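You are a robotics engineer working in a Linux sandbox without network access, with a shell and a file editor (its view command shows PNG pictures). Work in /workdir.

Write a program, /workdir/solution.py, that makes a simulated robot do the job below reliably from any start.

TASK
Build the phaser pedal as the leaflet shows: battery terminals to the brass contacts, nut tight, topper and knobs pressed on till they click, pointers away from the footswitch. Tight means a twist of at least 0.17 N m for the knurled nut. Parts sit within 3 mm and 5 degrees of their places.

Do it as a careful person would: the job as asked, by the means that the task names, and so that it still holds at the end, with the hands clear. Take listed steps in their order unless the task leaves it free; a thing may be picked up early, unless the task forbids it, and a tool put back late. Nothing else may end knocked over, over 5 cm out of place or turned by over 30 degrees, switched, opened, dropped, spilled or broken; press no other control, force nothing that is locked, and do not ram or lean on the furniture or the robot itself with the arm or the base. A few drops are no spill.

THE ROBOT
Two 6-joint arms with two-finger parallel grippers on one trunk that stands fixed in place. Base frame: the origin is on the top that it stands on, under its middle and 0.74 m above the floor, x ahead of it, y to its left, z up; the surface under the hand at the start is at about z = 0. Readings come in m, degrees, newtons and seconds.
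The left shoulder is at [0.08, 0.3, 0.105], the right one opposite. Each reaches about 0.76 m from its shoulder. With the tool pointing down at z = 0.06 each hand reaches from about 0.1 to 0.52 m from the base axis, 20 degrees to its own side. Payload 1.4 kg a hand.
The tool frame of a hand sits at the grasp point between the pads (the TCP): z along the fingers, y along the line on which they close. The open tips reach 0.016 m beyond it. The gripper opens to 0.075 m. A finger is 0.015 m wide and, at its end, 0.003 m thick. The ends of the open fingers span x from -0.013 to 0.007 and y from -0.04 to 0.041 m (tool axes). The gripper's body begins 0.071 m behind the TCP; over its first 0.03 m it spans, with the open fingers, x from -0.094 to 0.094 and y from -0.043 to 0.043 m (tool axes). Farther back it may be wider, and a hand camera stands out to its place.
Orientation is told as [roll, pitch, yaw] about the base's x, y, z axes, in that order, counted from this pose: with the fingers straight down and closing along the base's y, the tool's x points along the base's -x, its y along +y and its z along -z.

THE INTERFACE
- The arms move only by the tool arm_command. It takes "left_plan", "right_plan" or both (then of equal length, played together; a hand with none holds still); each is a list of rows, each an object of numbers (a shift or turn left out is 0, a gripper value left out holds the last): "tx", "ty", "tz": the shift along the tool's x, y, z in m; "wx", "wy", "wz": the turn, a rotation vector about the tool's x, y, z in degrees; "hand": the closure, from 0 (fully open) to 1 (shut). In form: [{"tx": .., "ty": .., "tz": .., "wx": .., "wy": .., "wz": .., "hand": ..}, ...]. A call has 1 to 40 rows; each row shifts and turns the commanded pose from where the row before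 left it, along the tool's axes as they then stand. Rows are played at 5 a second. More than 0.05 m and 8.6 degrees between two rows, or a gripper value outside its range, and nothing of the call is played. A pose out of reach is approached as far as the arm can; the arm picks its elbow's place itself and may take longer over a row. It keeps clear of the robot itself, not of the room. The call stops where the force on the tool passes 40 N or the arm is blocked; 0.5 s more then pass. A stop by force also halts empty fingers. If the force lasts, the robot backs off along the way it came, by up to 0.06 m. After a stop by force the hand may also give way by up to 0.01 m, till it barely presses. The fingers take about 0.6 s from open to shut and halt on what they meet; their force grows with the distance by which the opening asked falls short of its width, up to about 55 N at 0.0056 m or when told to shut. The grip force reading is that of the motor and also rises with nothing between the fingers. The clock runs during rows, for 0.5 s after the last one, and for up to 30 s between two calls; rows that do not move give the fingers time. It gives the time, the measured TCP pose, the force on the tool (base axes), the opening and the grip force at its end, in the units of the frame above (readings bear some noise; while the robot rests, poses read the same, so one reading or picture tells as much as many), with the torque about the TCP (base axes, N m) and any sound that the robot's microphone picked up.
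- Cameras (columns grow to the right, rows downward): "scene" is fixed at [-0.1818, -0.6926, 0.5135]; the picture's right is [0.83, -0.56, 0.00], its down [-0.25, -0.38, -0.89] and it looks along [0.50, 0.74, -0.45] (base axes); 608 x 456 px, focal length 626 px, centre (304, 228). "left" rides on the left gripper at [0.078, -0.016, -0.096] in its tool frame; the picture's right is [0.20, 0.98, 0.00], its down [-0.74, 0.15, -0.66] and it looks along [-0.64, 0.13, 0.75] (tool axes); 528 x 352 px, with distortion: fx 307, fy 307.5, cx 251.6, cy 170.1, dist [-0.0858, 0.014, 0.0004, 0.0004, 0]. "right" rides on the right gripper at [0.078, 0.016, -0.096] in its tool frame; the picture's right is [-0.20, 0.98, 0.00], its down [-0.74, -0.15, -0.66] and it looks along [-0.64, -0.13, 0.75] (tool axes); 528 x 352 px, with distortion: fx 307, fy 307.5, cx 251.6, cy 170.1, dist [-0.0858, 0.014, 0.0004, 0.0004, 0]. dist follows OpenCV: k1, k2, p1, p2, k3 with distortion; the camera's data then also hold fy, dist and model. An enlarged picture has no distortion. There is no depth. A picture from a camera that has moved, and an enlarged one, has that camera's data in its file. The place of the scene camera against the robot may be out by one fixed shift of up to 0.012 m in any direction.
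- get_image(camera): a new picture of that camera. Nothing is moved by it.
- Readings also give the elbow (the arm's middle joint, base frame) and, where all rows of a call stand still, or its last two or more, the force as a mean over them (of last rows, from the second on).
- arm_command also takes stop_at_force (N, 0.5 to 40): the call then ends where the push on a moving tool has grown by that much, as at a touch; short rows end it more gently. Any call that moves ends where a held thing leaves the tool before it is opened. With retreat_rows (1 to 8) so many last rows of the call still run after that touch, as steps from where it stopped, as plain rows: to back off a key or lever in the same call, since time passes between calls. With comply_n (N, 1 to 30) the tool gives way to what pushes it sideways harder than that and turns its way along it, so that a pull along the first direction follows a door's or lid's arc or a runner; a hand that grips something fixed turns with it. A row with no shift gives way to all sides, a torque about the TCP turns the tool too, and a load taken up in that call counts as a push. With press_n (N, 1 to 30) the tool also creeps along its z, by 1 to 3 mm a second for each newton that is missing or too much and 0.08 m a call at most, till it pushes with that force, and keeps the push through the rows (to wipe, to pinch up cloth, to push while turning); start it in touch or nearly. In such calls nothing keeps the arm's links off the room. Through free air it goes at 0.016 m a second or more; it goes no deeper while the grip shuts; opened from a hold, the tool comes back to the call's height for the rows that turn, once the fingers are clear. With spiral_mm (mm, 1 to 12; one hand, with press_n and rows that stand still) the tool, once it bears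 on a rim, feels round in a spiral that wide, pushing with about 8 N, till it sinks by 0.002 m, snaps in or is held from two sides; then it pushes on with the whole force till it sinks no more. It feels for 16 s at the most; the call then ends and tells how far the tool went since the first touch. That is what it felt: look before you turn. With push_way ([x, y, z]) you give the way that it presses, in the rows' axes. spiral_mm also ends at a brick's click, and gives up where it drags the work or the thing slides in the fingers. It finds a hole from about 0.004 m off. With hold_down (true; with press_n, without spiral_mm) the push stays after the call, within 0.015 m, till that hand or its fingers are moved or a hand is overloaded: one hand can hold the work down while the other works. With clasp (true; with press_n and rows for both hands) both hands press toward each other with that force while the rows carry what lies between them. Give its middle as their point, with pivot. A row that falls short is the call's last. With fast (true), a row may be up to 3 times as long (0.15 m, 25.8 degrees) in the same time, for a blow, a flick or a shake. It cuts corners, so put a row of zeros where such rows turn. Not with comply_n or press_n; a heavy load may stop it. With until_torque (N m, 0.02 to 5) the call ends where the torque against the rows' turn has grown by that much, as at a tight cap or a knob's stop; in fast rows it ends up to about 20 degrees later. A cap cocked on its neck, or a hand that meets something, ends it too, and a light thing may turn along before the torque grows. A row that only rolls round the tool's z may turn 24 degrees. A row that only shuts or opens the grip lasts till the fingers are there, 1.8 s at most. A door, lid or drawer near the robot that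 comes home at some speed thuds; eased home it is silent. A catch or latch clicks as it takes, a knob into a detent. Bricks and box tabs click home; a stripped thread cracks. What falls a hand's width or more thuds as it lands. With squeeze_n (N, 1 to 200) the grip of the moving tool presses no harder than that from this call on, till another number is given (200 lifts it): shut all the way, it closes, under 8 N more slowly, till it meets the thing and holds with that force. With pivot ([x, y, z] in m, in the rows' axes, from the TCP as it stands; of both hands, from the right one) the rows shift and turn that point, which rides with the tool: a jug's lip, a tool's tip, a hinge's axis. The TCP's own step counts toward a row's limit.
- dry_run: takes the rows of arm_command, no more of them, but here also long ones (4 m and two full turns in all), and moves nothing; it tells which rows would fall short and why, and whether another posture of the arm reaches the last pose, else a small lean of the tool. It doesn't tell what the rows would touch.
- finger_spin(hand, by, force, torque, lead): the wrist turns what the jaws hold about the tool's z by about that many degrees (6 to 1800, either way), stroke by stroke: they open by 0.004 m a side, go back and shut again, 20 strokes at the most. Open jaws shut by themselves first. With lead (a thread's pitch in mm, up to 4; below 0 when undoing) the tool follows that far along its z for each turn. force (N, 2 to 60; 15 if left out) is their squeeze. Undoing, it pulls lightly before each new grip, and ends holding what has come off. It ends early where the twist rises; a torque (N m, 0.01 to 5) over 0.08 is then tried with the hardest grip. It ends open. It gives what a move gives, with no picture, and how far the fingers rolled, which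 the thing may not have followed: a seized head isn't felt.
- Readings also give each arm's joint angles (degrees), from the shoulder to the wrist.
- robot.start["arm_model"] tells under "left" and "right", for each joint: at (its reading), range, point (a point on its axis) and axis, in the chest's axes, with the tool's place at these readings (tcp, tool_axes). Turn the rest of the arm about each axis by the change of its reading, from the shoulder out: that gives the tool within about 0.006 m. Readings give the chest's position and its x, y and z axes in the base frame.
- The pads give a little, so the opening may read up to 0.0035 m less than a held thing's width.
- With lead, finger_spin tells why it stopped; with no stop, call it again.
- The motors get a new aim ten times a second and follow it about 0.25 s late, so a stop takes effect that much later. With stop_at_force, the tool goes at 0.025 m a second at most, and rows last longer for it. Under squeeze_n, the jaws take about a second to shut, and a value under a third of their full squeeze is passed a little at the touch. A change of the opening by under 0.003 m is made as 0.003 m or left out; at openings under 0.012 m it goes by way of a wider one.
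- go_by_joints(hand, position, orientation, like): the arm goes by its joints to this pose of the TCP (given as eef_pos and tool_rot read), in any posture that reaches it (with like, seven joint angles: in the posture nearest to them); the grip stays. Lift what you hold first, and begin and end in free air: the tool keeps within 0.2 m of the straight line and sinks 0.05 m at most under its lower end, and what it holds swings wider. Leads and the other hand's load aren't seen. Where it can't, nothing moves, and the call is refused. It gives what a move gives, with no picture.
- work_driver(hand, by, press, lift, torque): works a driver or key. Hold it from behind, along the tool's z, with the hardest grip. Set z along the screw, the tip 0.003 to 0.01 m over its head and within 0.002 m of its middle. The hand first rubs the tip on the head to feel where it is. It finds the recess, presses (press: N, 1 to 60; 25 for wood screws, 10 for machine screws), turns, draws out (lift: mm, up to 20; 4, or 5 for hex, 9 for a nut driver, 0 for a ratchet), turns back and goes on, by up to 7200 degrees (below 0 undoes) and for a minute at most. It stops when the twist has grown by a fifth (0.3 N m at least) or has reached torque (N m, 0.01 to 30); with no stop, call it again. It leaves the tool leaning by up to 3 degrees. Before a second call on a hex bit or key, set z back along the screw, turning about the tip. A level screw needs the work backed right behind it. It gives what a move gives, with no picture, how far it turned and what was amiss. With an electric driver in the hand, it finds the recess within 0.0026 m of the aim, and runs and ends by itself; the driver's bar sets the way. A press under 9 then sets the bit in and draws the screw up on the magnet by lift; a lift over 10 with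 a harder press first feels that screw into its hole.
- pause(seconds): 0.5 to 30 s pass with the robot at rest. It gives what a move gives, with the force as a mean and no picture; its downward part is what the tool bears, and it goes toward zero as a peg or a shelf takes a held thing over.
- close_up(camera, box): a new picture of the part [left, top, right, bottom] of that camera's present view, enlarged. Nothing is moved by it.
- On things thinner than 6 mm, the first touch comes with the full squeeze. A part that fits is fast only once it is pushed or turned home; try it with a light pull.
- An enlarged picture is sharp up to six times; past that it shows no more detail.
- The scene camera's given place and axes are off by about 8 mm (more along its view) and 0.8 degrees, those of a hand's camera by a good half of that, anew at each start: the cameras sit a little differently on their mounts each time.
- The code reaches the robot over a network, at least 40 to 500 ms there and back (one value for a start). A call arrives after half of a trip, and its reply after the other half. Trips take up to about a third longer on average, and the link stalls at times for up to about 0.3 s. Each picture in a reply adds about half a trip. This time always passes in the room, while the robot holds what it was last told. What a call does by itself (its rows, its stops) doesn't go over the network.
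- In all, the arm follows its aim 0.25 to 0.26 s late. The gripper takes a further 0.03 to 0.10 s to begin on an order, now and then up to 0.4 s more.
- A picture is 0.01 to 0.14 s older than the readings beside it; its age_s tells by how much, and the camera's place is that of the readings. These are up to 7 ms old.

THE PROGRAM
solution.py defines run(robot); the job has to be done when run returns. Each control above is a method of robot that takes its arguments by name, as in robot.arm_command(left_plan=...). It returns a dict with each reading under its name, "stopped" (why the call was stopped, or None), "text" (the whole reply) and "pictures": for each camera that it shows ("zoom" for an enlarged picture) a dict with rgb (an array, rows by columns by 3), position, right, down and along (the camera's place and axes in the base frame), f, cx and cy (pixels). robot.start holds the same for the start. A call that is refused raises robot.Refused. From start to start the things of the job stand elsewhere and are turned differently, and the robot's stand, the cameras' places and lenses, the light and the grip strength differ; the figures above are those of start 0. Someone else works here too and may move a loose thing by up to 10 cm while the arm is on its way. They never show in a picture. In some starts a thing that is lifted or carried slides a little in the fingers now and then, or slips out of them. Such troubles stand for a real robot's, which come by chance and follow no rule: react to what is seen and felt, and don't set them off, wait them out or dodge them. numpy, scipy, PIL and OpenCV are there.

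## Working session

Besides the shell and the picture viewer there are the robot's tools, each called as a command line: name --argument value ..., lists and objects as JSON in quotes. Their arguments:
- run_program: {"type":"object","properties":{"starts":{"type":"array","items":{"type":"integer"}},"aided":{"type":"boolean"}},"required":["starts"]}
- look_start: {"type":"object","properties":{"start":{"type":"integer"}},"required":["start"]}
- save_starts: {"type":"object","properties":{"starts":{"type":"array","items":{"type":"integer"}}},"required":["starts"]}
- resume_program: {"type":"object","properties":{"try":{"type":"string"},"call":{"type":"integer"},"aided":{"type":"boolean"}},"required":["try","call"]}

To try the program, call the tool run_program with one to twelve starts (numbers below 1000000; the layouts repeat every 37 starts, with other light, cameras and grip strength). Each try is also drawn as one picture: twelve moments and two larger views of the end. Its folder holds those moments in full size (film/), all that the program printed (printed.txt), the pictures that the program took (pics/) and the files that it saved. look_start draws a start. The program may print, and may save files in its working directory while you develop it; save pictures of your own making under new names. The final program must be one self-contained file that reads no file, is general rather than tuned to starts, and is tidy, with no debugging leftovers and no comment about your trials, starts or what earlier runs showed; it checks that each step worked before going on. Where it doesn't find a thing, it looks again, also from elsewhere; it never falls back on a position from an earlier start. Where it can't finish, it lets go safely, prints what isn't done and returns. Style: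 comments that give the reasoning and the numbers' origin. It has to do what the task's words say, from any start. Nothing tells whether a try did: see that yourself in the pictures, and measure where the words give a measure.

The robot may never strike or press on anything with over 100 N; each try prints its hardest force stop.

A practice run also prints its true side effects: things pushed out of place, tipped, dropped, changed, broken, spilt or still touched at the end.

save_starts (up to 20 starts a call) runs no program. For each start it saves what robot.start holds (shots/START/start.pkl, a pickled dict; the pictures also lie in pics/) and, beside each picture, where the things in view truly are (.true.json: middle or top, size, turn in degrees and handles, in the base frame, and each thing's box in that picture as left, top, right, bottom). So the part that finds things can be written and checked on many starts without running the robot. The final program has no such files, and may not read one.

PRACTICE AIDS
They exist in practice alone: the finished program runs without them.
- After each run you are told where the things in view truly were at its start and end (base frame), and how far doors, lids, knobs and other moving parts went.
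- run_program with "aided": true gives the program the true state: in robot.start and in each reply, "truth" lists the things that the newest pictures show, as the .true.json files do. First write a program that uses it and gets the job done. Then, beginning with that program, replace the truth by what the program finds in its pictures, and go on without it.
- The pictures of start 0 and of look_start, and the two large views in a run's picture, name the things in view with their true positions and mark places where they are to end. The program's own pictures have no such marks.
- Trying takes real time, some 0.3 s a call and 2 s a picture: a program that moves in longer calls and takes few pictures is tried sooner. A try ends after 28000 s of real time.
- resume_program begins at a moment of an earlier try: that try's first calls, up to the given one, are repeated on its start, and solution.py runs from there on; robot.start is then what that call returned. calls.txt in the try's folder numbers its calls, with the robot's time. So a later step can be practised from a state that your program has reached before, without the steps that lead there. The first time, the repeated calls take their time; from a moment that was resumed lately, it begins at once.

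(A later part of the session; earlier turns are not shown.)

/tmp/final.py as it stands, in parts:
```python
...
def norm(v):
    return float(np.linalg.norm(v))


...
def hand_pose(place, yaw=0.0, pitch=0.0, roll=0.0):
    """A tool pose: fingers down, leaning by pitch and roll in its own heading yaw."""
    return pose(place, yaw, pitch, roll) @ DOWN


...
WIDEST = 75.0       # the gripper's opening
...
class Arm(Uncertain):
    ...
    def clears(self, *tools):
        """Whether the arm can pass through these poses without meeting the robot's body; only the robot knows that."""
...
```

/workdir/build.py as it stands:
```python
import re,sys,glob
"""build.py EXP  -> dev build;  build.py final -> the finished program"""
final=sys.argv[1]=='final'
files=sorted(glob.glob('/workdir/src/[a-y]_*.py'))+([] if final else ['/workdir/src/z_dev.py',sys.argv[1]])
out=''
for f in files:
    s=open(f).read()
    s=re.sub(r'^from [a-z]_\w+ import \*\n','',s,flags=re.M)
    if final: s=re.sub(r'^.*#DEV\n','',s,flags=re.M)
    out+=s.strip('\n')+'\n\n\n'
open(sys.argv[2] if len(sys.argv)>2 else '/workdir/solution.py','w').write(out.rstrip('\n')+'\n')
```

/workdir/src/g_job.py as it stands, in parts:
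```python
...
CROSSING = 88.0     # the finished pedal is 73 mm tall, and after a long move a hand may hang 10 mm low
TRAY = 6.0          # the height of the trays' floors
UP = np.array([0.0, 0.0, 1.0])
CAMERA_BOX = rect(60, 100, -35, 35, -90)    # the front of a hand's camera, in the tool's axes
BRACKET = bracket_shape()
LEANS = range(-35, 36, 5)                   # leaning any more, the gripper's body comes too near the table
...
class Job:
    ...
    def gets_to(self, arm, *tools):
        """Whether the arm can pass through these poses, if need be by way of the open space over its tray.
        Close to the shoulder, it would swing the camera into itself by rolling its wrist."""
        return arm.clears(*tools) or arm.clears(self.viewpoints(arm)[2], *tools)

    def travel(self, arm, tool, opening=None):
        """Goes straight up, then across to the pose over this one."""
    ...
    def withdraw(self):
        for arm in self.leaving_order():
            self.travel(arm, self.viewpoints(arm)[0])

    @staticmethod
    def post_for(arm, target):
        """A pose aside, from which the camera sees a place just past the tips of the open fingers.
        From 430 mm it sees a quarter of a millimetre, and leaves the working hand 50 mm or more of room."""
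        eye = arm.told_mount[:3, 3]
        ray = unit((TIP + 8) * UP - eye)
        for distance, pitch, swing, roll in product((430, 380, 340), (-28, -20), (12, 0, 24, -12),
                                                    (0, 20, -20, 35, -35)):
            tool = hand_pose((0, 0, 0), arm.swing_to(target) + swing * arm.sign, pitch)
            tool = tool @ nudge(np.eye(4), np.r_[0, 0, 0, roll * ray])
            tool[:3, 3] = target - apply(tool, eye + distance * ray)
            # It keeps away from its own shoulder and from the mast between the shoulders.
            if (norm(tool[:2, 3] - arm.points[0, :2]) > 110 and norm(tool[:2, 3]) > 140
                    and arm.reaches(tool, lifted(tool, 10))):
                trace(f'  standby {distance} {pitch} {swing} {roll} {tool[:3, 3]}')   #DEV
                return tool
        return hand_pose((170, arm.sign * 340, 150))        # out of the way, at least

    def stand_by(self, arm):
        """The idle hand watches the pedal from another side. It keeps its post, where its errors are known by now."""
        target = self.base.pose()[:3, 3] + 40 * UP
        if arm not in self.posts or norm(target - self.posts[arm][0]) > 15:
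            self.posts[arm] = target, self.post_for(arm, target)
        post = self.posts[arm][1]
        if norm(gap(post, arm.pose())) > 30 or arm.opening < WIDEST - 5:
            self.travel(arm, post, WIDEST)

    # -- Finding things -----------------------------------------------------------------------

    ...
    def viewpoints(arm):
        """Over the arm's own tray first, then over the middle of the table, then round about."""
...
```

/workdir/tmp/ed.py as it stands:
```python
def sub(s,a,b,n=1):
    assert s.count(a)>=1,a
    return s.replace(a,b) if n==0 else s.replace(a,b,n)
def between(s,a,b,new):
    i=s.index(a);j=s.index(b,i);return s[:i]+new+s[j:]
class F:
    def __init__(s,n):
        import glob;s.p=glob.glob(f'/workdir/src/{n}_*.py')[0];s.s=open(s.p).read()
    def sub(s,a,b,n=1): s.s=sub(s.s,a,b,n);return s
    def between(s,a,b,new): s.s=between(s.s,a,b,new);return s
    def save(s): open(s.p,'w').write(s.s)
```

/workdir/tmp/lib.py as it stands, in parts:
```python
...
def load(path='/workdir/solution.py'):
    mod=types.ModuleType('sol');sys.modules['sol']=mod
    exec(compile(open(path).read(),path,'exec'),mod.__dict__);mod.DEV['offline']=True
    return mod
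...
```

```bash
cd /workdir && grep -n "leant" runs/035_start76/trace.txt runs/036_start120/trace.txt | cut -c1-260; sed -n 585,607p runs/043_start65/trace.txt | cut -c1-220; python3 - <<'E'
import pickle,sys
import numpy as np
np.set_printoptions(precision=3,suppress=True,linewidth=200)
class U(pickle.Unpickler):
    def find_class(self,m,n):
        try: return super().find_class(m,n)
        except Exception: return type(n,(),{})
for run,rng in (('043_start65',range(410,425)),):
  start,log=U(open(f'runs/{run}/log.pkl','rb')).load()
  k=0
  for e in log:
    if e[0]=='call':
        k+=1
        if e[1]=='arm_command' and k in rng:
            r=e[3]
            print(k,[(a,len(b)) for a,b in e[2].items() if a.endswith('plan')],np.array(r['left_eef_pos']),r['left_tool_rot'],r['left_joint angles'],np.array(r['right_eef_pos']),r['left_elbow'])
for run in ('035_start76','036_start120'):
  start,log=U(open(f'runs/{run}/log.pkl','rb')).load()
  k=0;last=None
  for e in log:
    if e[0]=='call':
        k+=1
        if e[1]=='arm_command':
            r=e[3]
            s=(k,[(a,len(b)) for a,b in e[2].items() if a.endswith('plan')],np.array(r['left_eef_pos']),r['left_tool_rot'],np.array(r['right_eef_pos']),r['right_tool_rot'])
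            if 'leant' in r['text']: print(run,last,'\n   ',s)
            last=s
E
```

```text
runs/035_start76/trace.txt:1013:680 1093.6       arm_command  F[-0.4 -0.9 -0.1] M[-0.01  0.01  0.02] w30.0 stopped in row 7 (right hand): the arm was blocked; the commanded pose is now the measured one | the right forearm leant on something, up to 13 N stops s
runs/035_start76/trace.txt:1027:688 1104.2       arm_command  F[-0.4  2.2  3.7] M[-0.02  0.   -0.01] w30.0 None | the right forearm leant on something, up to 9 N stops so far: 1
runs/035_start76/trace.txt:1030:690 1106.6       arm_command  F[-0.8  2.9  5.7] M[-0.07 -0.02  0.  ] w30.0 None | the right forearm leant on something, up to 11 N stops so far: 1
runs/035_start76/trace.txt:1033:692 1109.1       arm_command  F[-1.1  4.7  5.4] M[-0.12 -0.07 -0.04] w30.0 None | the right forearm leant on something, up to 13 N stops so far: 1
runs/035_start76/trace.txt:1036:694 1111.5       arm_command  F[0.  3.2 6.8] M[-0.14 -0.05 -0.02] w30.0 None | the right forearm leant on something, up to 12 N stops so far: 1
runs/035_start76/trace.txt:1039:696 1113.8       arm_command  F[-0.8  3.2  6.1] M[-0.13 -0.07 -0.05] w30.0 None | the right forearm leant on something, up to 12 N stops so far: 1
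runs/035_start76/trace.txt:1042:698 1116.2       arm_command  F[0.  3.5 5.4] M[-0.13 -0.06  0.  ] w30.0 None | the right forearm leant on something, up to 12 N stops so far: 1
runs/035_start76/trace.txt:1045:700 1118.6       arm_command  F[-0.4  3.8  7.2] M[-0.09 -0.05 -0.05] w30.0 None | the right forearm leant on something, up to 13 N stops so far: 1
runs/035_start76/trace.txt:1048:702 1121.0       arm_command  F[0.1 3.6 6.9] M[-0.16 -0.06 -0.02] w30.0 None | the right forearm leant on something, up to 13 N stops so far: 1
runs/035_start76/trace.txt:1049:703 1122.8       arm_command  F[ 0.6  1.1 -1.3] M[-0.04 -0.02 -0.01] w30.0 None | the right forearm leant on something, up to 13 N stops so far: 1
runs/035_start76/trace.txt:1070:717 1147.4       arm_command  F[ 1.5  0.2 -0.3] M[0.04 0.01 0.01] w30.0 stopped in row 6 (right hand): the arm was blocked; the commanded pose is now the measured one | the right forearm leant on something, up to 17 N stops so f
runs/035_start76/trace.txt:1084:725 1157.8       arm_command  F[-0.1  2.9  4.1] M[-0.07  0.02  0.  ] w30.0 None | the right forearm leant on something, up to 13 N stops so far: 2
runs/035_start76/trace.txt:1087:727 1160.3       arm_command  F[0.2 4.5 6.9] M[-0.11 -0.03  0.  ] w30.0 None | the right forearm leant on something, up to 18 N stops so far: 2
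runs/035_start76/trace.txt:1090:729 1162.7       arm_command  F[-0.2  3.5  7.4] M[-0.12 -0.1   0.01] w30.0 None | the right forearm leant on something, up to 14 N stops so far: 2
runs/035_start76/trace.txt:1093:731 1165.1       arm_command  F[-0.7  2.5  6.9] M[-0.18 -0.1  -0.01] w30.0 None | the right forearm leant on something, up to 15 N stops so far: 2
runs/035_start76/trace.txt:1096:733 1167.5       arm_command  F[-1.6  2.9  6.5] M[-0.18 -0.08 -0.02] w30.0 None | the right forearm leant on something, up to 13 N stops so far: 2
runs/035_start76/trace.txt:1099:735 1170.0       arm_command  F[0.1 2.6 7. ] M[-0.22 -0.13  0.04] w30.0 None | the right forearm leant on something, up to 13 N stops so far: 2
runs/035_start76/trace.txt:1102:737 1172.6       arm_command  F[0.8 2.8 6.9] M[-0.18 -0.11  0.01] w30.0 None | the right forearm leant on something, up to 13 N stops so far: 2
runs/035_start76/trace.txt:1105:739 1175.1       arm_command  F[-0.3  2.7  7. ] M[-0.19 -0.09  0.01] w30.0 None | the right forearm leant on something, up to 13 N stops so far: 2
runs/035_start76/trace.txt:1106:740 1176.9       arm_command  F[ 1.1 -0.2 -1. ] M[-0.05  0.   -0.04] w30.0 None | the right forearm leant on something, up to 13 N stops so far: 2
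runs/035_start76/trace.txt:1128:754 1201.5       arm_command  F[-0.8  1.6  3.2] M[-0.08  0.01  0.01] w30.0 None | the right forearm leant on something, up to 14 N stops so far: 2
runs/035_start76/trace.txt:1131:756 1203.9       arm_command  F[-0.5  1.8  4.4] M[-0.15 -0.04  0.04] w30.0 None | the right forearm leant on something, up to 11 N stops so far: 2
runs/035_start76/trace.txt:1134:758 1206.3       arm_command  F[0.7 0.4 4.7] M[-0.23 -0.07 -0.01] w30.0 None | the right forearm leant on something, up to 9 N stops so far: 2
runs/035_start76/trace.txt:1137:760 1208.7       arm_command  F[-0.4  2.8  4.4] M[-0.36 -0.18  0.01] w30.0 None | the right forearm leant on something, up to 11 N stops so far: 2
runs/035_start76/trace.txt:1140:762 1211.0       arm_command  F[0.1 0.5 5.6] M[-0.37 -0.19 -0.03] w30.0 None | the right forearm leant on something, up to 12 N stops so far: 2
runs/035_start76/trace.txt:1143:764 1213.6       arm_command  F[0.1 1.7 5.8] M[-0.4  -0.22 -0.01] w30.0 None | the right forearm leant on something, up to 11 N stops so far: 2
runs/035_start76/trace.txt:1146:766 1216.0       arm_command  F[0.4 1.5 6.2] M[-0.39 -0.22 -0.04] w30.0 None | the right forearm leant on something, up to 11 N stops so far: 2
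runs/035_start76/trace.txt:1149:768 1218.4       arm_command  F[2.3 0.6 5.5] M[-0.45 -0.27  0.02] w30.0 None | the right forearm leant on something, up to 11 N stops so far: 2
runs/035_start76/trace.txt:1150:769 1220.3       arm_command  F[ 1.4  0.2 -1. ] M[-0.01 -0.03 -0.03] w30.0 None | the right forearm leant on something, up to 9 N stops so far: 2
runs/036_start120/trace.txt:324:251 323.1       arm_command  F[-0.6  0.6  0.1] M[0.01 0.01 0.02] w74.9 None | right hand out of reach, approached as far as the arm can: row 5 (row 5: the arm would meet the other arm; short by 0.026 m and 7.0 degrees) the right
403 582.5    see black knob r179 0.45/0.79 s1 len 137 d[-0.1   0.23  0.39  0.07 -0.11  0.15]
403 582.5    see red knob r179 0.44/0.83 s1 len 129 d[-0.11 -0.09  0.1   0.01  0.04 -0.08]
403 582.5    see cream knob r179 0.46/0.82 s1 len 152 d[-0.06  0.05  0.07 -0.05 -0.03 -0.26]
405 582.5    dry every row is in reach
407 589.6    fingers right 0.75 s7 [ 1.07 -0.96  4.65 -0.37  0.19 -0.52]
407 589.6    see black knob r181 0.48/0.83 s1 len 151 d[-0.8   0.02  0.    0.03  0.03 -0.04]
407 589.6    see red knob r181 0.52/0.81 s1 len 154 d[-0.22  0.02  0.29 -0.08 -0.05  0.08]
407 589.6    see cream knob r181 0.48/0.81 s2 len 84 d[ 0.13  0.1  -0.07  0.13  0.17 -0.17]
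409 589.6    dry every row is in reach
411 598.5    fingers right 0.79 s4 [ 1.07 -0.93  4.66 -0.36  0.19 -0.52]
411 598.5    see base r183 0.12/0.35 s24 len 499 d[-0.66  3.45 -1.44  0.25 -0.17  0.3 ] FAILED
413 598.5    dry every row is in reach
415 608.3    dry every row is in reach
417 610.0    dry every row is in reach
418 610.0    dry left hand would fall short: row 4, 5 (row 4: the arm would meet the other arm; short by 0.004 m and 1.0 degrees; no clear posture reaches the last pose from here; it does with the tool turned by [0.0, -1
419 610.0    dry left hand would fall short: row 6, 7 (row 6: the arm would meet the other arm; short by 0.008 m and 3.0 degrees; no clear posture reaches the last pose from here; it does with the tool turned by [0.0, -1
420 610.0    dry every row is in reach
421 615.3       arm_command  F[-1.2  6.4 -1.5] M[ 0.1   0.04 -0.01] w74.9 None | the left forearm leant on something, up to 6 N
421 615.3   TROUBLE the left hand was held up on its way
421 615.3 CHECKPOINT trouble at call 421
422 615.3    dry every row is in reach
423 619.4       arm_command  F[1.3 0.  0.5] M[ 0.01  0.02 -0.05] w74.9 None | the left forearm leant on something, up to 4 N
423 619.4   TROUBLE the left hand was held up on its way
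410 [('right_plan', 16)] [0.169 0.213 0.157] [-5.7, -4.6, 1.1] [26.8, -26.7, 0.0, 117.1, 82.9, 87.1, 27.8] [ 0.283 -0.208  0.145] [-0.0281, 0.344, 0.341]
414 [('right_plan', 18)] [0.169 0.213 0.157] [-5.7, -4.6, 1.1] [26.8, -26.7, 0.0, 117.1, 82.9, 87.1, 27.8] [ 0.166 -0.219  0.152] [-0.0281, 0.344, 0.341]
416 [('left_plan', 3)] [0.166 0.212 0.157] [-5.6, -4.4, 1.0] [27.5, -26.9, 0.0, 117.4, 83.0, 87.2, 28.5] [ 0.166 -0.219  0.152] [-0.0281, 0.3459, 0.3399]
421 [('left_plan', 15)] [ 0.211 -0.047  0.13 ] [-3.5, -5.6, -64.5] [64.9, 29.2, 0.0, 66.0, 79.2, 86.6, 0.4] [ 0.166 -0.22   0.152] [0.1229, 0.1651, 0.3352]
423 [('left_plan', 15)] [0.166 0.207 0.148] [-6.1, -4.9, 0.4] [29.1, -27.4, 0.0, 119.5, 80.6, 87.1, 29.4] [ 0.166 -0.22   0.152] [-0.029, 0.3491, 0.3388]
035_start76 (677, [('right_plan', 23)], array([0.181, 0.214, 0.153]), [-0.3, -3.9, -2.8], array([ 0.242, -0.37 ,  0.102]), [0.8, 34.7, -143.0]) 
    (680, [('right_plan', 7)], array([0.181, 0.214, 0.153]), [-0.4, -3.9, -2.8], array([ 0.241, -0.368,  0.047]), [1.9, 34.9, -142.6])
035_start76 (685, [('right_plan', 3)], array([0.181, 0.214, 0.152]), [-0.3, -3.8, -2.9], array([ 0.242, -0.369,  0.102]), [2.2, 35.3, -142.7]) 
    (688, [('right_plan', 7)], array([0.181, 0.214, 0.152]), [-0.3, -3.8, -2.9], array([ 0.244, -0.374,  0.044]), [4.9, 34.8, -141.1])
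035_start76 (688, [('right_plan', 7)], array([0.181, 0.214, 0.152]), [-0.3, -3.8, -2.9], array([ 0.244, -0.374,  0.044]), [4.9, 34.8, -141.1]) 
    (690, [('right_plan', 3)], array([0.181, 0.214, 0.152]), [-0.3, -3.9, -2.9], array([ 0.245, -0.373,  0.043]), [4.6, 35.4, -141.3])
035_start76 (690, [('right_plan', 3)], array([0.181, 0.214, 0.152]), [-0.3, -3.9, -2.9], array([ 0.245, -0.373,  0.043]), [4.6, 35.4, -141.3]) 
    (692, [('right_plan', 3)], array([0.181, 0.214, 0.152]), [-0.3, -3.9, -2.9], array([ 0.245, -0.374,  0.042]), [4.6, 35.4, -141.4])
035_start76 (692, [('right_plan', 3)], array([0.181, 0.214, 0.152]), [-0.3, -3.9, -2.9], array([ 0.245, -0.374,  0.042]), [4.6, 35.4, -141.4]) 
    (694, [('right_plan', 3)], array([0.182, 0.214, 0.153]), [-0.3, -3.9, -2.9], array([ 0.245, -0.374,  0.042]), [4.7, 35.4, -141.3])
035_start76 (694, [('right_plan', 3)], array([0.182, 0.214, 0.153]), [-0.3, -3.9, -2.9], array([ 0.245, -0.374,  0.042]), [4.7, 35.4, -141.3]) 
    (696, [('right_plan', 3)], array([0.182, 0.214, 0.153]), [-0.3, -3.9, -2.9], array([ 0.245, -0.374,  0.042]), [4.7, 35.4, -141.3])
035_start76 (696, [('right_plan', 3)], array([0.182, 0.214, 0.153]), [-0.3, -3.9, -2.9], array([ 0.245, -0.374,  0.042]), [4.7, 35.4, -141.3]) 
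    (698, [('right_plan', 3)], array([0.182, 0.214, 0.153]), [-0.3, -3.9, -2.9], array([ 0.245, -0.374,  0.042]), [4.7, 35.4, -141.3])
035_start76 (698, [('right_plan', 3)], array([0.182, 0.214, 0.153]), [-0.3, -3.9, -2.9], array([ 0.245, -0.374,  0.042]), [4.7, 35.4, -141.3]) 
    (700, [('right_plan', 3)], array([0.182, 0.214, 0.153]), [-0.3, -3.9, -2.9], array([ 0.245, -0.374,  0.042]), [4.8, 35.3, -141.2])
035_start76 (700, [('right_plan', 3)], array([0.182, 0.214, 0.153]), [-0.3, -3.9, -2.9], array([ 0.245, -0.374,  0.042]), [4.8, 35.3, -141.2]) 
    (702, [('right_plan', 3)], array([0.182, 0.214, 0.153]), [-0.3, -3.9, -2.9], array([ 0.245, -0.374,  0.042]), [4.8, 35.3, -141.2])
035_start76 (702, [('right_plan', 3)], array([0.182, 0.214, 0.153]), [-0.3, -3.9, -2.9], array([ 0.245, -0.374,  0.042]), [4.8, 35.3, -141.2]) 
    (703, [('right_plan', 4)], array([0.182, 0.214, 0.153]), [-0.3, -3.9, -2.9], array([ 0.243, -0.371,  0.096]), [2.7, 35.7, -142.5])
035_start76 (714, [('right_plan', 23)], array([0.181, 0.213, 0.153]), [-0.4, -4.1, -2.8], array([ 0.243, -0.369,  0.101]), [-0.9, 35.1, -143.4]) 
    (717, [('right_plan', 7)], array([0.181, 0.213, 0.153]), [-0.5, -4.1, -2.8], array([ 0.242, -0.368,  0.051]), [-0.6, 35.2, -143.9])
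035_start76 (722, [('right_plan', 3)], array([0.181, 0.213, 0.153]), [-0.4, -4.1, -2.7], array([ 0.243, -0.369,  0.101]), [-0.2, 35.2, -143.9]) 
    (725, [('right_plan', 7)], array([0.181, 0.213, 0.153]), [-0.4, -4.1, -2.7], array([ 0.245, -0.376,  0.045]), [3.7, 34.9, -142.0])
035_start76 (725, [('right_plan', 7)], array([0.181, 0.213, 0.153]), [-0.4, -4.1, -2.7], array([ 0.245, -0.376,  0.045]), [3.7, 34.9, -142.0]) 
    (727, [('right_plan', 3)], array([0.181, 0.213, 0.153]), [-0.4, -4.1, -2.7], array([ 0.246, -0.376,  0.043]), [3.7, 35.2, -141.8])
035_start76 (727, [('right_plan', 3)], array([0.181, 0.213, 0.153]), [-0.4, -4.1, -2.7], array([ 0.246, -0.376,  0.043]), [3.7, 35.2, -141.8]) 
    (729, [('right_plan', 3)], array([0.181, 0.213, 0.153]), [-0.4, -4.1, -2.7], array([ 0.245, -0.376,  0.042]), [3.5, 34.9, -142.0])
035_start76 (729, [('right_plan', 3)], array([0.181, 0.213, 0.153]), [-0.4, -4.1, -2.7], array([ 0.245, -0.376,  0.042]), [3.5, 34.9, -142.0]) 
    (731, [('right_plan', 3)], array([0.181, 0.213, 0.153]), [-0.4, -4.1, -2.7], array([ 0.246, -0.377,  0.042]), [3.9, 34.9, -141.9])
035_start76 (731, [('right_plan', 3)], array([0.181, 0.213, 0.153]), [-0.4, -4.1, -2.7], array([ 0.246, -0.377,  0.042]), [3.9, 34.9, -141.9]) 
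    (733, [('right_plan', 3)], array([0.181, 0.213, 0.153]), [-0.4, -4.1, -2.7], array([ 0.246, -0.377,  0.042]), [3.9, 34.9, -141.9])
035_start76 (733, [('right_plan', 3)], array([0.181, 0.213, 0.153]), [-0.4, -4.1, -2.7], array([ 0.246, -0.377,  0.042]), [3.9, 34.9, -141.9]) 
    (735, [('right_plan', 3)], array([0.181, 0.213, 0.153]), [-0.4, -4.1, -2.7], array([ 0.246, -0.377,  0.042]), [4.0, 34.9, -141.9])
035_start76 (735, [('right_plan', 3)], array([0.181, 0.213, 0.153]), [-0.4, -4.1, -2.7], array([ 0.246, -0.377,  0.042]), [4.0, 34.9, -141.9]) 
    (737, [('right_plan', 3)], array([0.181, 0.213, 0.153]), [-0.4, -4.1, -2.7], array([ 0.246, -0.377,  0.042]), [4.0, 34.9, -141.9])
035_start76 (737, [('right_plan', 3)], array([0.181, 0.213, 0.153]), [-0.4, -4.1, -2.7], array([ 0.246, -0.377,  0.042]), [4.0, 34.9, -141.9]) 
    (739, [('right_plan', 3)], array([0.181, 0.213, 0.153]), [-0.4, -4.1, -2.7], array([ 0.246, -0.377,  0.042]), [4.0, 34.9, -141.9])
035_start76 (739, [('right_plan', 3)], array([0.181, 0.213, 0.153]), [-0.4, -4.1, -2.7], array([ 0.246, -0.377,  0.042]), [4.0, 34.9, -141.9]) 
    (740, [('right_plan', 4)], array([0.181, 0.213, 0.153]), [-0.4, -4.1, -2.7], array([ 0.244, -0.373,  0.095]), [1.5, 35.4, -143.3])
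035_start76 (751, [('right_plan', 23)], array([0.181, 0.214, 0.153]), [-0.4, -4.1, -2.8], array([ 0.242, -0.369,  0.101]), [3.0, 34.7, -141.7]) 
    (754, [('right_plan', 7)], array([0.181, 0.214, 0.153]), [-0.4, -4.1, -2.7], array([ 0.244, -0.374,  0.042]), [5.9, 34.6, -140.4])
035_start76 (754, [('right_plan', 7)], array([0.181, 0.214, 0.153]), [-0.4, -4.1, -2.7], array([ 0.244, -0.374,  0.042]), [5.9, 34.6, -140.4]) 
    (756, [('right_plan', 3)], array([0.181, 0.214, 0.153]), [-0.4, -4.1, -2.7], array([ 0.245, -0.373,  0.042]), [6.4, 35.0, -140.2])
035_start76 (756, [('right_plan', 3)], array([0.181, 0.214, 0.153]), [-0.4, -4.1, -2.7], array([ 0.245, -0.373,  0.042]), [6.4, 35.0, -140.2]) 
    (758, [('right_plan', 3)], array([0.181, 0.214, 0.153]), [-0.4, -4.1, -2.7], array([ 0.245, -0.373,  0.042]), [6.6, 35.1, -140.3])
035_start76 (758, [('right_plan', 3)], array([0.181, 0.214, 0.153]), [-0.4, -4.1, -2.7], array([ 0.245, -0.373,  0.042]), [6.6, 35.1, -140.3]) 
    (760, [('right_plan', 3)], array([0.181, 0.214, 0.153]), [-0.4, -4.1, -2.7], array([ 0.245, -0.373,  0.041]), [6.1, 35.2, -140.5])
035_start76 (760, [('right_plan', 3)], array([0.181, 0.214, 0.153]), [-0.4, -4.1, -2.7], array([ 0.245, -0.373,  0.041]), [6.1, 35.2, -140.5]) 
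    (762, [('right_plan', 3)], array([0.181, 0.214, 0.153]), [-0.4, -4.1, -2.7], array([ 0.245, -0.373,  0.041]), [5.8, 35.2, -140.7])
035_start76 (762, [('right_plan', 3)], array([0.181, 0.214, 0.153]), [-0.4, -4.1, -2.7], array([ 0.245, -0.373,  0.041]), [5.8, 35.2, -140.7]) 
    (764, [('right_plan', 3)], array([0.181, 0.214, 0.153]), [-0.4, -4.1, -2.7], array([ 0.245, -0.373,  0.041]), [5.8, 35.2, -140.7])
035_start76 (764, [('right_plan', 3)], array([0.181, 0.214, 0.153]), [-0.4, -4.1, -2.7], array([ 0.245, -0.373,  0.041]), [5.8, 35.2, -140.7]) 
    (766, [('right_plan', 3)], array([0.181, 0.214, 0.153]), [-0.4, -4.1, -2.7], array([ 0.245, -0.373,  0.041]), [5.8, 35.2, -140.7])
035_start76 (766, [('right_plan', 3)], array([0.181, 0.214, 0.153]), [-0.4, -4.1, -2.7], array([ 0.245, -0.373,  0.041]), [5.8, 35.2, -140.7]) 
    (768, [('right_plan', 3)], array([0.181, 0.214, 0.153]), [-0.4, -4.1, -2.7], array([ 0.245, -0.374,  0.041]), [6.6, 34.9, -140.2])
035_start76 (768, [('right_plan', 3)], array([0.181, 0.214, 0.153]), [-0.4, -4.1, -2.7], array([ 0.245, -0.374,  0.041]), [6.6, 34.9, -140.2]) 
    (769, [('right_plan', 4)], array([0.181, 0.214, 0.153]), [-0.4, -4.1, -2.7], array([ 0.239, -0.36 ,  0.094]), [-0.8, 35.9, -144.5])
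036_start120 (245, [('left_plan', 4)], array([ 0.258, -0.063,  0.109]), [-1.5, -6.1, -94.6], array([ 0.07 , -0.164,  0.208]), [18.7, -21.9, 29.9]) 
    (251, [('right_plan', 8)], array([ 0.259, -0.063,  0.109]), [-1.5, -6.1, -94.5], array([ 0.14 , -0.175,  0.175]), [7.0, -12.3, 15.8])
```

View /workdir/runs/043_start65/film.png

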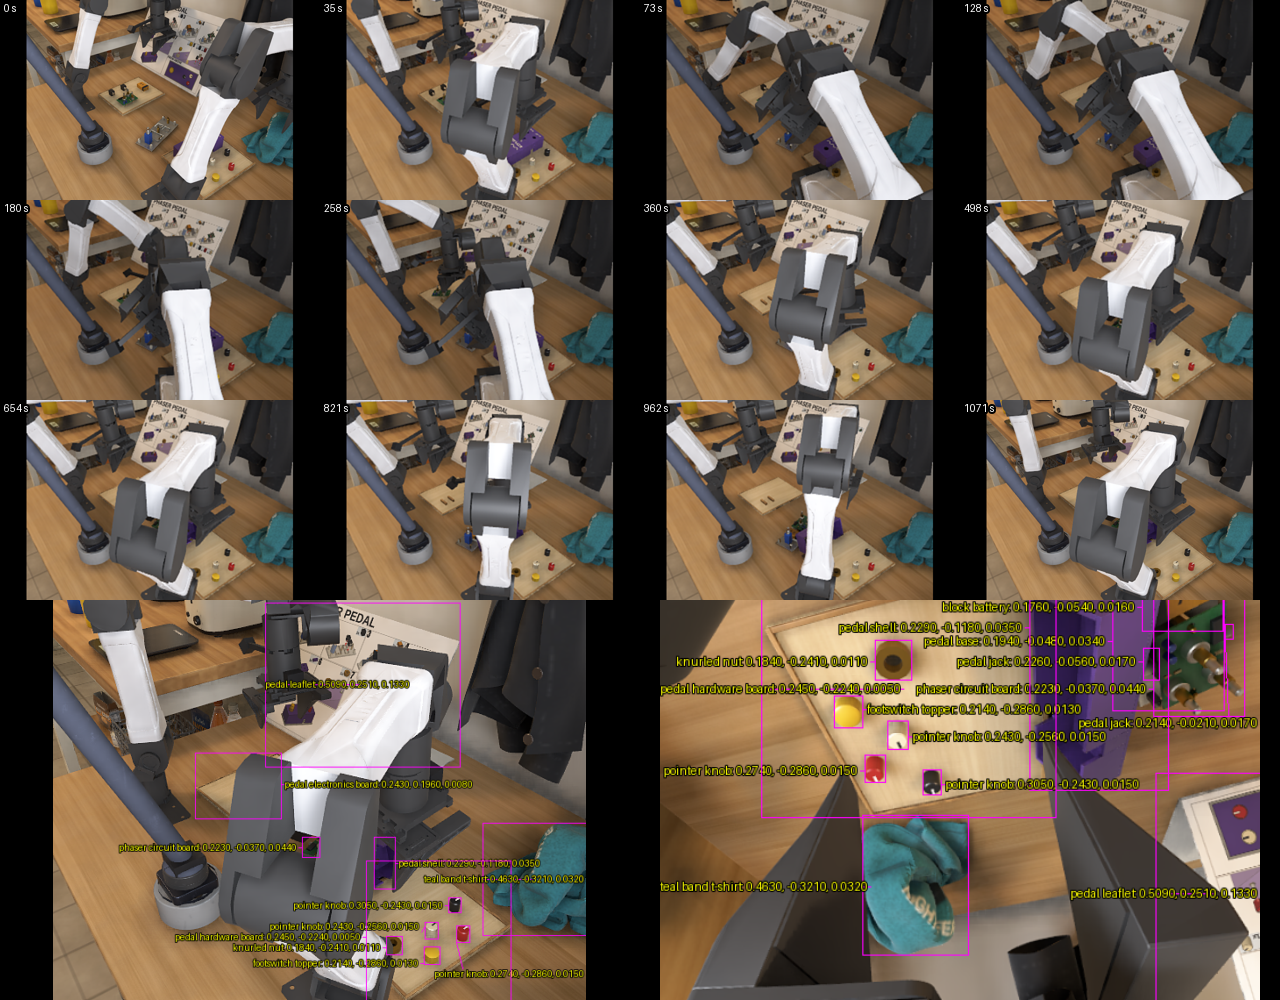

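```bash
cd /workdir && python3 - <<'E'
import json,glob,numpy as np
seen={}
for f in glob.glob('shots/*/pics/*.true.json'):
    d=json.load(open(f))
    things=d if isinstance(d,list) else d.get('things',d)
    for t in things:
        if not isinstance(t,dict) or 'centre' not in t: continue
        n=t['name']
        if any(w in n for w in ('pedal base','jack','battery','circuit','shell','nut','topper','knob','pedal electronics','pedal hardware')): continue
        c=np.array(t['centre'])*1000;s=np.array(t['size'])*1000
        seen[(f.split('/')[1],n)]=(c,s,t.get('yaw'),t.get('foot_top_z'))
print(len(seen), len({k[0] for k in seen}))
rows=[]
for (st,n),(c,s,yaw,z) in seen.items():
    if z is None or z[1]<0.09: continue
    for sg in (1,-1):
        p=np.array([230,330*sg])-c[:2]
        a=np.radians(yaw or 0);q=np.array([np.cos(a)*p[0]+np.sin(a)*p[1],-np.sin(a)*p[0]+np.cos(a)*p[1]])
        d=np.linalg.norm(np.maximum(np.abs(q)-s[:2]/2,0))
        rows.append((round(d),st,n,c.round(),s.round(),z))
for r in sorted(rows,key=lambda r:r[0])[:12]: print(r)
E
```

```text
Traceback (most recent call last):
  File "<stdin>", line 10, in <module>
KeyError: 'size'
```

```bash
cd /workdir && f=$(ls shots/*/pics/*scene*.true.json | head -1); python3 -c "
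import json;d=json.load(open('$f'))
for t in (d if isinstance(d,list) else d['things']): print(str(t)[:260])"; ls shots
```

```text
{'name': 'pedal base', 'centre': [0.244, -0.054, 0.034], 'size': [0.064, 0.15, 0.067], 'yaw': -108.0, 'tilt': 0, 'foot_top_z': [0.0, 0.067], 'box': [240, 264, 297, 318]}
{'name': 'pedal jack', 'centre': [0.176, 0.23, 0.016], 'size': [0.027, 0.016, 0.02], 'yaw': -86.0, 'tilt': 0, 'foot_top_z': [0.006, 0.026], 'box': [164, 221, 178, 237]}
{'name': 'pedal jack', 'centre': [0.231, 0.234, 0.016], 'size': [0.027, 0.016, 0.02], 'yaw': -86.0, 'tilt': 0, 'foot_top_z': [0.006, 0.026], 'box': [191, 214, 204, 229]}
{'name': 'block battery', 'centre': [0.296, 0.197, 0.015], 'size': [0.046, 0.026, 0.017], 'yaw': -86.0, 'tilt': 0, 'foot_top_z': [0.006, 0.023], 'box': [228, 212, 254, 231]}
{'name': 'phaser circuit board', 'centre': [0.2, 0.161, 0.032], 'size': [0.046, 0.068, 0.034], 'yaw': -86.0, 'tilt': 0, 'foot_top_z': [0.015, 0.049], 'box': [178, 219, 226, 253]}
{'name': 'pedal shell', 'centre': [0.24, -0.195, 0.027], 'size': [0.058, 0.144, 0.042], 'yaw': -90.0, 'tilt': 0, 'foot_top_z': [0.006, 0.048], 'box': [345, 293, 410, 365]}
{'name': 'knurled nut', 'centre': [0.18, -0.253, 0.011], 'size': [0.025, 0.025, 0.009], 'yaw': 0.0, 'tilt': 0, 'foot_top_z': [0.006, 0.015], 'box': [336, 375, 352, 395]}
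{'name': 'footswitch topper', 'centre': [0.21, -0.297, 0.013], 'size': [0.02, 0.02, 0.014], 'yaw': 0.0, 'tilt': 0, 'foot_top_z': [0.006, 0.02], 'box': [376, 386, 394, 405]}
{'name': 'pointer knob', 'centre': [0.24, -0.253, 0.015], 'size': [0.016, 0.016, 0.017], 'yaw': -90.0, 'tilt': 0, 'foot_top_z': [0.006, 0.023], 'box': [374, 355, 387, 374]}
{'name': 'pointer knob', 'centre': [0.27, -0.297, 0.015], 'size': [0.016, 0.016, 0.017], 'yaw': -90.0, 'tilt': 0, 'foot_top_z': [0.006, 0.023], 'box': [416, 366, 431, 385]}
{'name': 'pointer knob', 'centre': [0.3, -0.253, 0.015], 'size': [0.016, 0.016, 0.017], 'yaw': -90.0, 'tilt': 0, 'foot_top_z': [0.006, 0.023], 'box': [409, 339, 423, 357]}
{'name': 'teal band t-shirt', 'centre': [0.463, -0.321, 0.032], 'corners': [[0.392, -0.221, 0.004], [0.362, -0.27, 0.004], [0.51, -0.438, 0.008], [0.562, -0.365, 0.002]], 'top_z': 0.111, 'own_corners': [[0.384, -0.325, 0.001], [0.456, -0.317, 0.001], [0.512, -
{'name': 'pedal leaflet', 'centre': [0.531, 0.249, 0.133], 'size': [0.42, 0.193, 0.265], 'yaw': -94.0, 'tilt': 0, 'foot_top_z': [0.0, 0.265], 'box': [244, 52, 432, 231]}
{'name': 'pedal hardware board', 'centre': [0.24, -0.235, 0.005], 'size': [0.18, 0.2, 0.009], 'yaw': -90.0, 'tilt': 0, 'foot_top_z': [0.0, 0.009], 'box': [323, 321, 480, 443]}
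{'name': 'pedal electronics board', 'centre': [0.238, 0.193, 0.008], 'size': [0.17, 0.2, 0.015], 'yaw': -86.0, 'tilt': 0, 'foot_top_z': [0.0, 0.015], 'box': [140, 203, 288, 274]}
{'name': 'kitchen scale', 'centre': [0.23, 0.7, 0.149], 'size': [0.17, 0.22, 0.018], 'yaw': -90.0, 'tilt': 0, 'foot_top_z': [0.14, 0.158], 'box': [45, 79, 162, 110]}
0
1
10
11
12
13
14
15
16
17
18
19
2
3
4
5
6
7
8
9
```

```bash
cd /workdir && python3 - <<'E'
import json,glob,numpy as np
seen={}
for f in glob.glob('shots/*/pics/*.true.json'):
    d=json.load(open(f))
    for t in d if isinstance(d,list) else d['things']:
        n=t['name']
        if any(w in n for w in ('pedal base','jack','battery','circuit','shell','nut','topper','knob','pedal electronics','pedal hardware')): continue
        seen[(f.split('/')[1],n)]=t
rows=[]
for (st,n),t in seen.items():
    c=np.array(t['centre'])*1000
    for sg in (1,-1):
        P=np.array([230,330*sg])
        if 'size' in t:
            s=np.array(t['size'])*1000; top=t['foot_top_z'][1]
            p=P-c[:2]
            a=np.radians(t.get('yaw') or 0);q=np.array([np.cos(a)*p[0]+np.sin(a)*p[1],-np.sin(a)*p[0]+np.cos(a)*p[1]])
            d=np.linalg.norm(np.maximum(np.abs(q)-s[:2]/2,0))
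        else:
            top=t.get('top_z',0); d=np.linalg.norm(np.array(t['corners'])[:,:2]*1000-P,axis=1).min()
        if top>0.09: rows.append((round(d),st,n,c.round(),top))
for r in sorted(rows,key=lambda r:r[0])[:12]: print(r)
E
```

```text
Traceback (most recent call last):
  File "<stdin>", line 20, in <module>
KeyError: 'corners'
```

```bash
cd /workdir && python3 - <<'E'
import json,glob,numpy as np
seen={}
for f in glob.glob('shots/*/pics/*.true.json'):
    d=json.load(open(f))
    for t in d if isinstance(d,list) else d['things']:
        n=t['name']
        if any(w in n for w in ('pedal base','jack','battery','circuit','shell','nut','topper','knob','pedal electronics','pedal hardware')): continue
        seen[(f.split('/')[1],n)]=t
rows=[]
for (st,n),t in seen.items():
    if 'centre' not in t: print('?',str(t)[:150]); continue
    c=np.array(t['centre'])*1000
    for sg in (1,-1):
        P=np.array([230,330*sg])
        if 'size' in t and 'foot_top_z' in t:
            s=np.array(t['size'])*1000; top=t['foot_top_z'][1]
            p=P-c[:2]
            a=np.radians(t.get('yaw') or 0);q=np.array([np.cos(a)*p[0]+np.sin(a)*p[1],-np.sin(a)*p[0]+np.cos(a)*p[1]])
            d=np.linalg.norm(np.maximum(np.abs(q)-s[:2]/2,0))
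        elif 'corners' in t:
            top=t.get('top_z',0); d=np.linalg.norm(np.array(t['corners'])[:,:2]*1000-P,axis=1).min()
        else:
            top=t.get('top_z',1); d=np.linalg.norm(c[:2]-P)
        if top>0.09: rows.append((round(d),st,n,c.round(),top))
for r in sorted(rows,key=lambda r:r[0])[:12]: print(r)
E
```

```text
(145, '0', 'teal band t-shirt', array([ 463., -321.,   32.]), 0.111)
(145, '12', 'teal band t-shirt', array([ 463., -321.,   32.]), 0.111)
(172, '13', 'teal band t-shirt', array([ 463., -271.,   32.]), 0.111)
(172, '14', 'teal band t-shirt', array([ 463., -271.,   32.]), 0.111)
(172, '18', 'teal band t-shirt', array([ 463., -271.,   32.]), 0.111)
(187, '12', 'pedal leaflet', array([516., 254., 133.]), 0.265)
(192, '17', 'teal band t-shirt', array([ 513., -321.,   32.]), 0.111)
(192, '9', 'teal band t-shirt', array([ 513., -321.,   32.]), 0.111)
(192, '2', 'teal band t-shirt', array([ 513., -321.,   32.]), 0.111)
(192, '6', 'teal band t-shirt', array([ 513., -321.,   32.]), 0.111)
(192, '14', 'pedal leaflet', array([517., 302., 133.]), 0.265)
(192, '7', 'teal band t-shirt', array([ 513., -321.,   32.]), 0.111)
```

```bash
cd /workdir && cp -r src tmp/src_v8 && cd tmp && python3 - <<'E'
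from ed import *
F('g').sub('''        """Whether the arm can pass through these poses, if need be by way of the open space over its tray.
        Close to the shoulder, it would swing the camera into itself by rolling its wrist."""
        return arm.clears(*tools) or arm.clears(self.viewpoints(arm)[2], *tools)
''','''        """Whether the arm can pass through these poses, if need be by way of the open space over its tray.
        Close to the shoulder, it would swing the camera into itself by rolling its wrist."""
        return (all(arm.sign * tool[1, 3] > HANDS_APART - ASIDE for tool in tools)
                and (arm.clears(*tools) or arm.clears(self.viewpoints(arm)[2], *tools)))
''').sub('''            self.travel(arm, self.viewpoints(arm)[0])

    @staticmethod
    def post_for''','''            self.travel(arm, hand_pose((230, arm.sign * ASIDE, 150)))

    @staticmethod
    def post_for''').sub('''        return hand_pose((170, arm.sign * 340, 150))        # out of the way, at least''','''        return hand_pose((170, arm.sign * ASIDE, 150))      # out of the way, at least''').sub('''arm.opening < WIDEST - 5:
            self.travel(arm, post, WIDEST)''','''arm.opening < WIDEST - 5:
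            if not self.gets_to(arm, post):
                self.withdraw()     # the working hand has come too far across
            self.travel(arm, post, WIDEST)''').sub('''TRAY = 6.0          # the height of the trays' floors
''','''TRAY = 6.0          # the height of the trays' floors
ASIDE = 330.0       # how far from the table's middle a hand waits while the other searches: just beyond its shoulder
HANDS_APART = 220.0     # the grippers' bodies stand out by 94 mm each, and neither is quite where it is read
''').save()
E
cd /workdir && python3 build.py tmp/exp.py && cat tmp/exp.py && timeout 500 python3 tmp/mock2.py 0 0 5 12 2>&1 | tail -12 | cut -c1-200
```

```text
def main(robot):
    final_run(robot)
0 472 162 first -90/0/14 | secon 90/0/14 | batte -90/0/14 | circu 0/0/14 | shell 0/0/14 | nut 0/0/14 | toppe 0/0/14 | black 0/0/14 | red k 0/0/14 | cream 0/0/14
5 466 162 first -90/0/14 | secon 90/0/14 | batte -90/0/14 | circu 0/0/14 | shell 0/0/14 | nut 0/0/14 | toppe 0/0/14 | black 0/0/14 | red k 0/0/14 | cream 0/0/14
12 471 162 first -90/0/14 | secon 90/0/14 | batte -90/0/14 | circu 0/0/14 | shell 0/0/14 | nut 0/0/14 | toppe 0/0/14 | black 0/0/14 | red k 0/0/14 | cream 0/0/14
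```

```bash
cd /workdir && python3 build.py tmp/expd2.py
```

```text
(no output)
```

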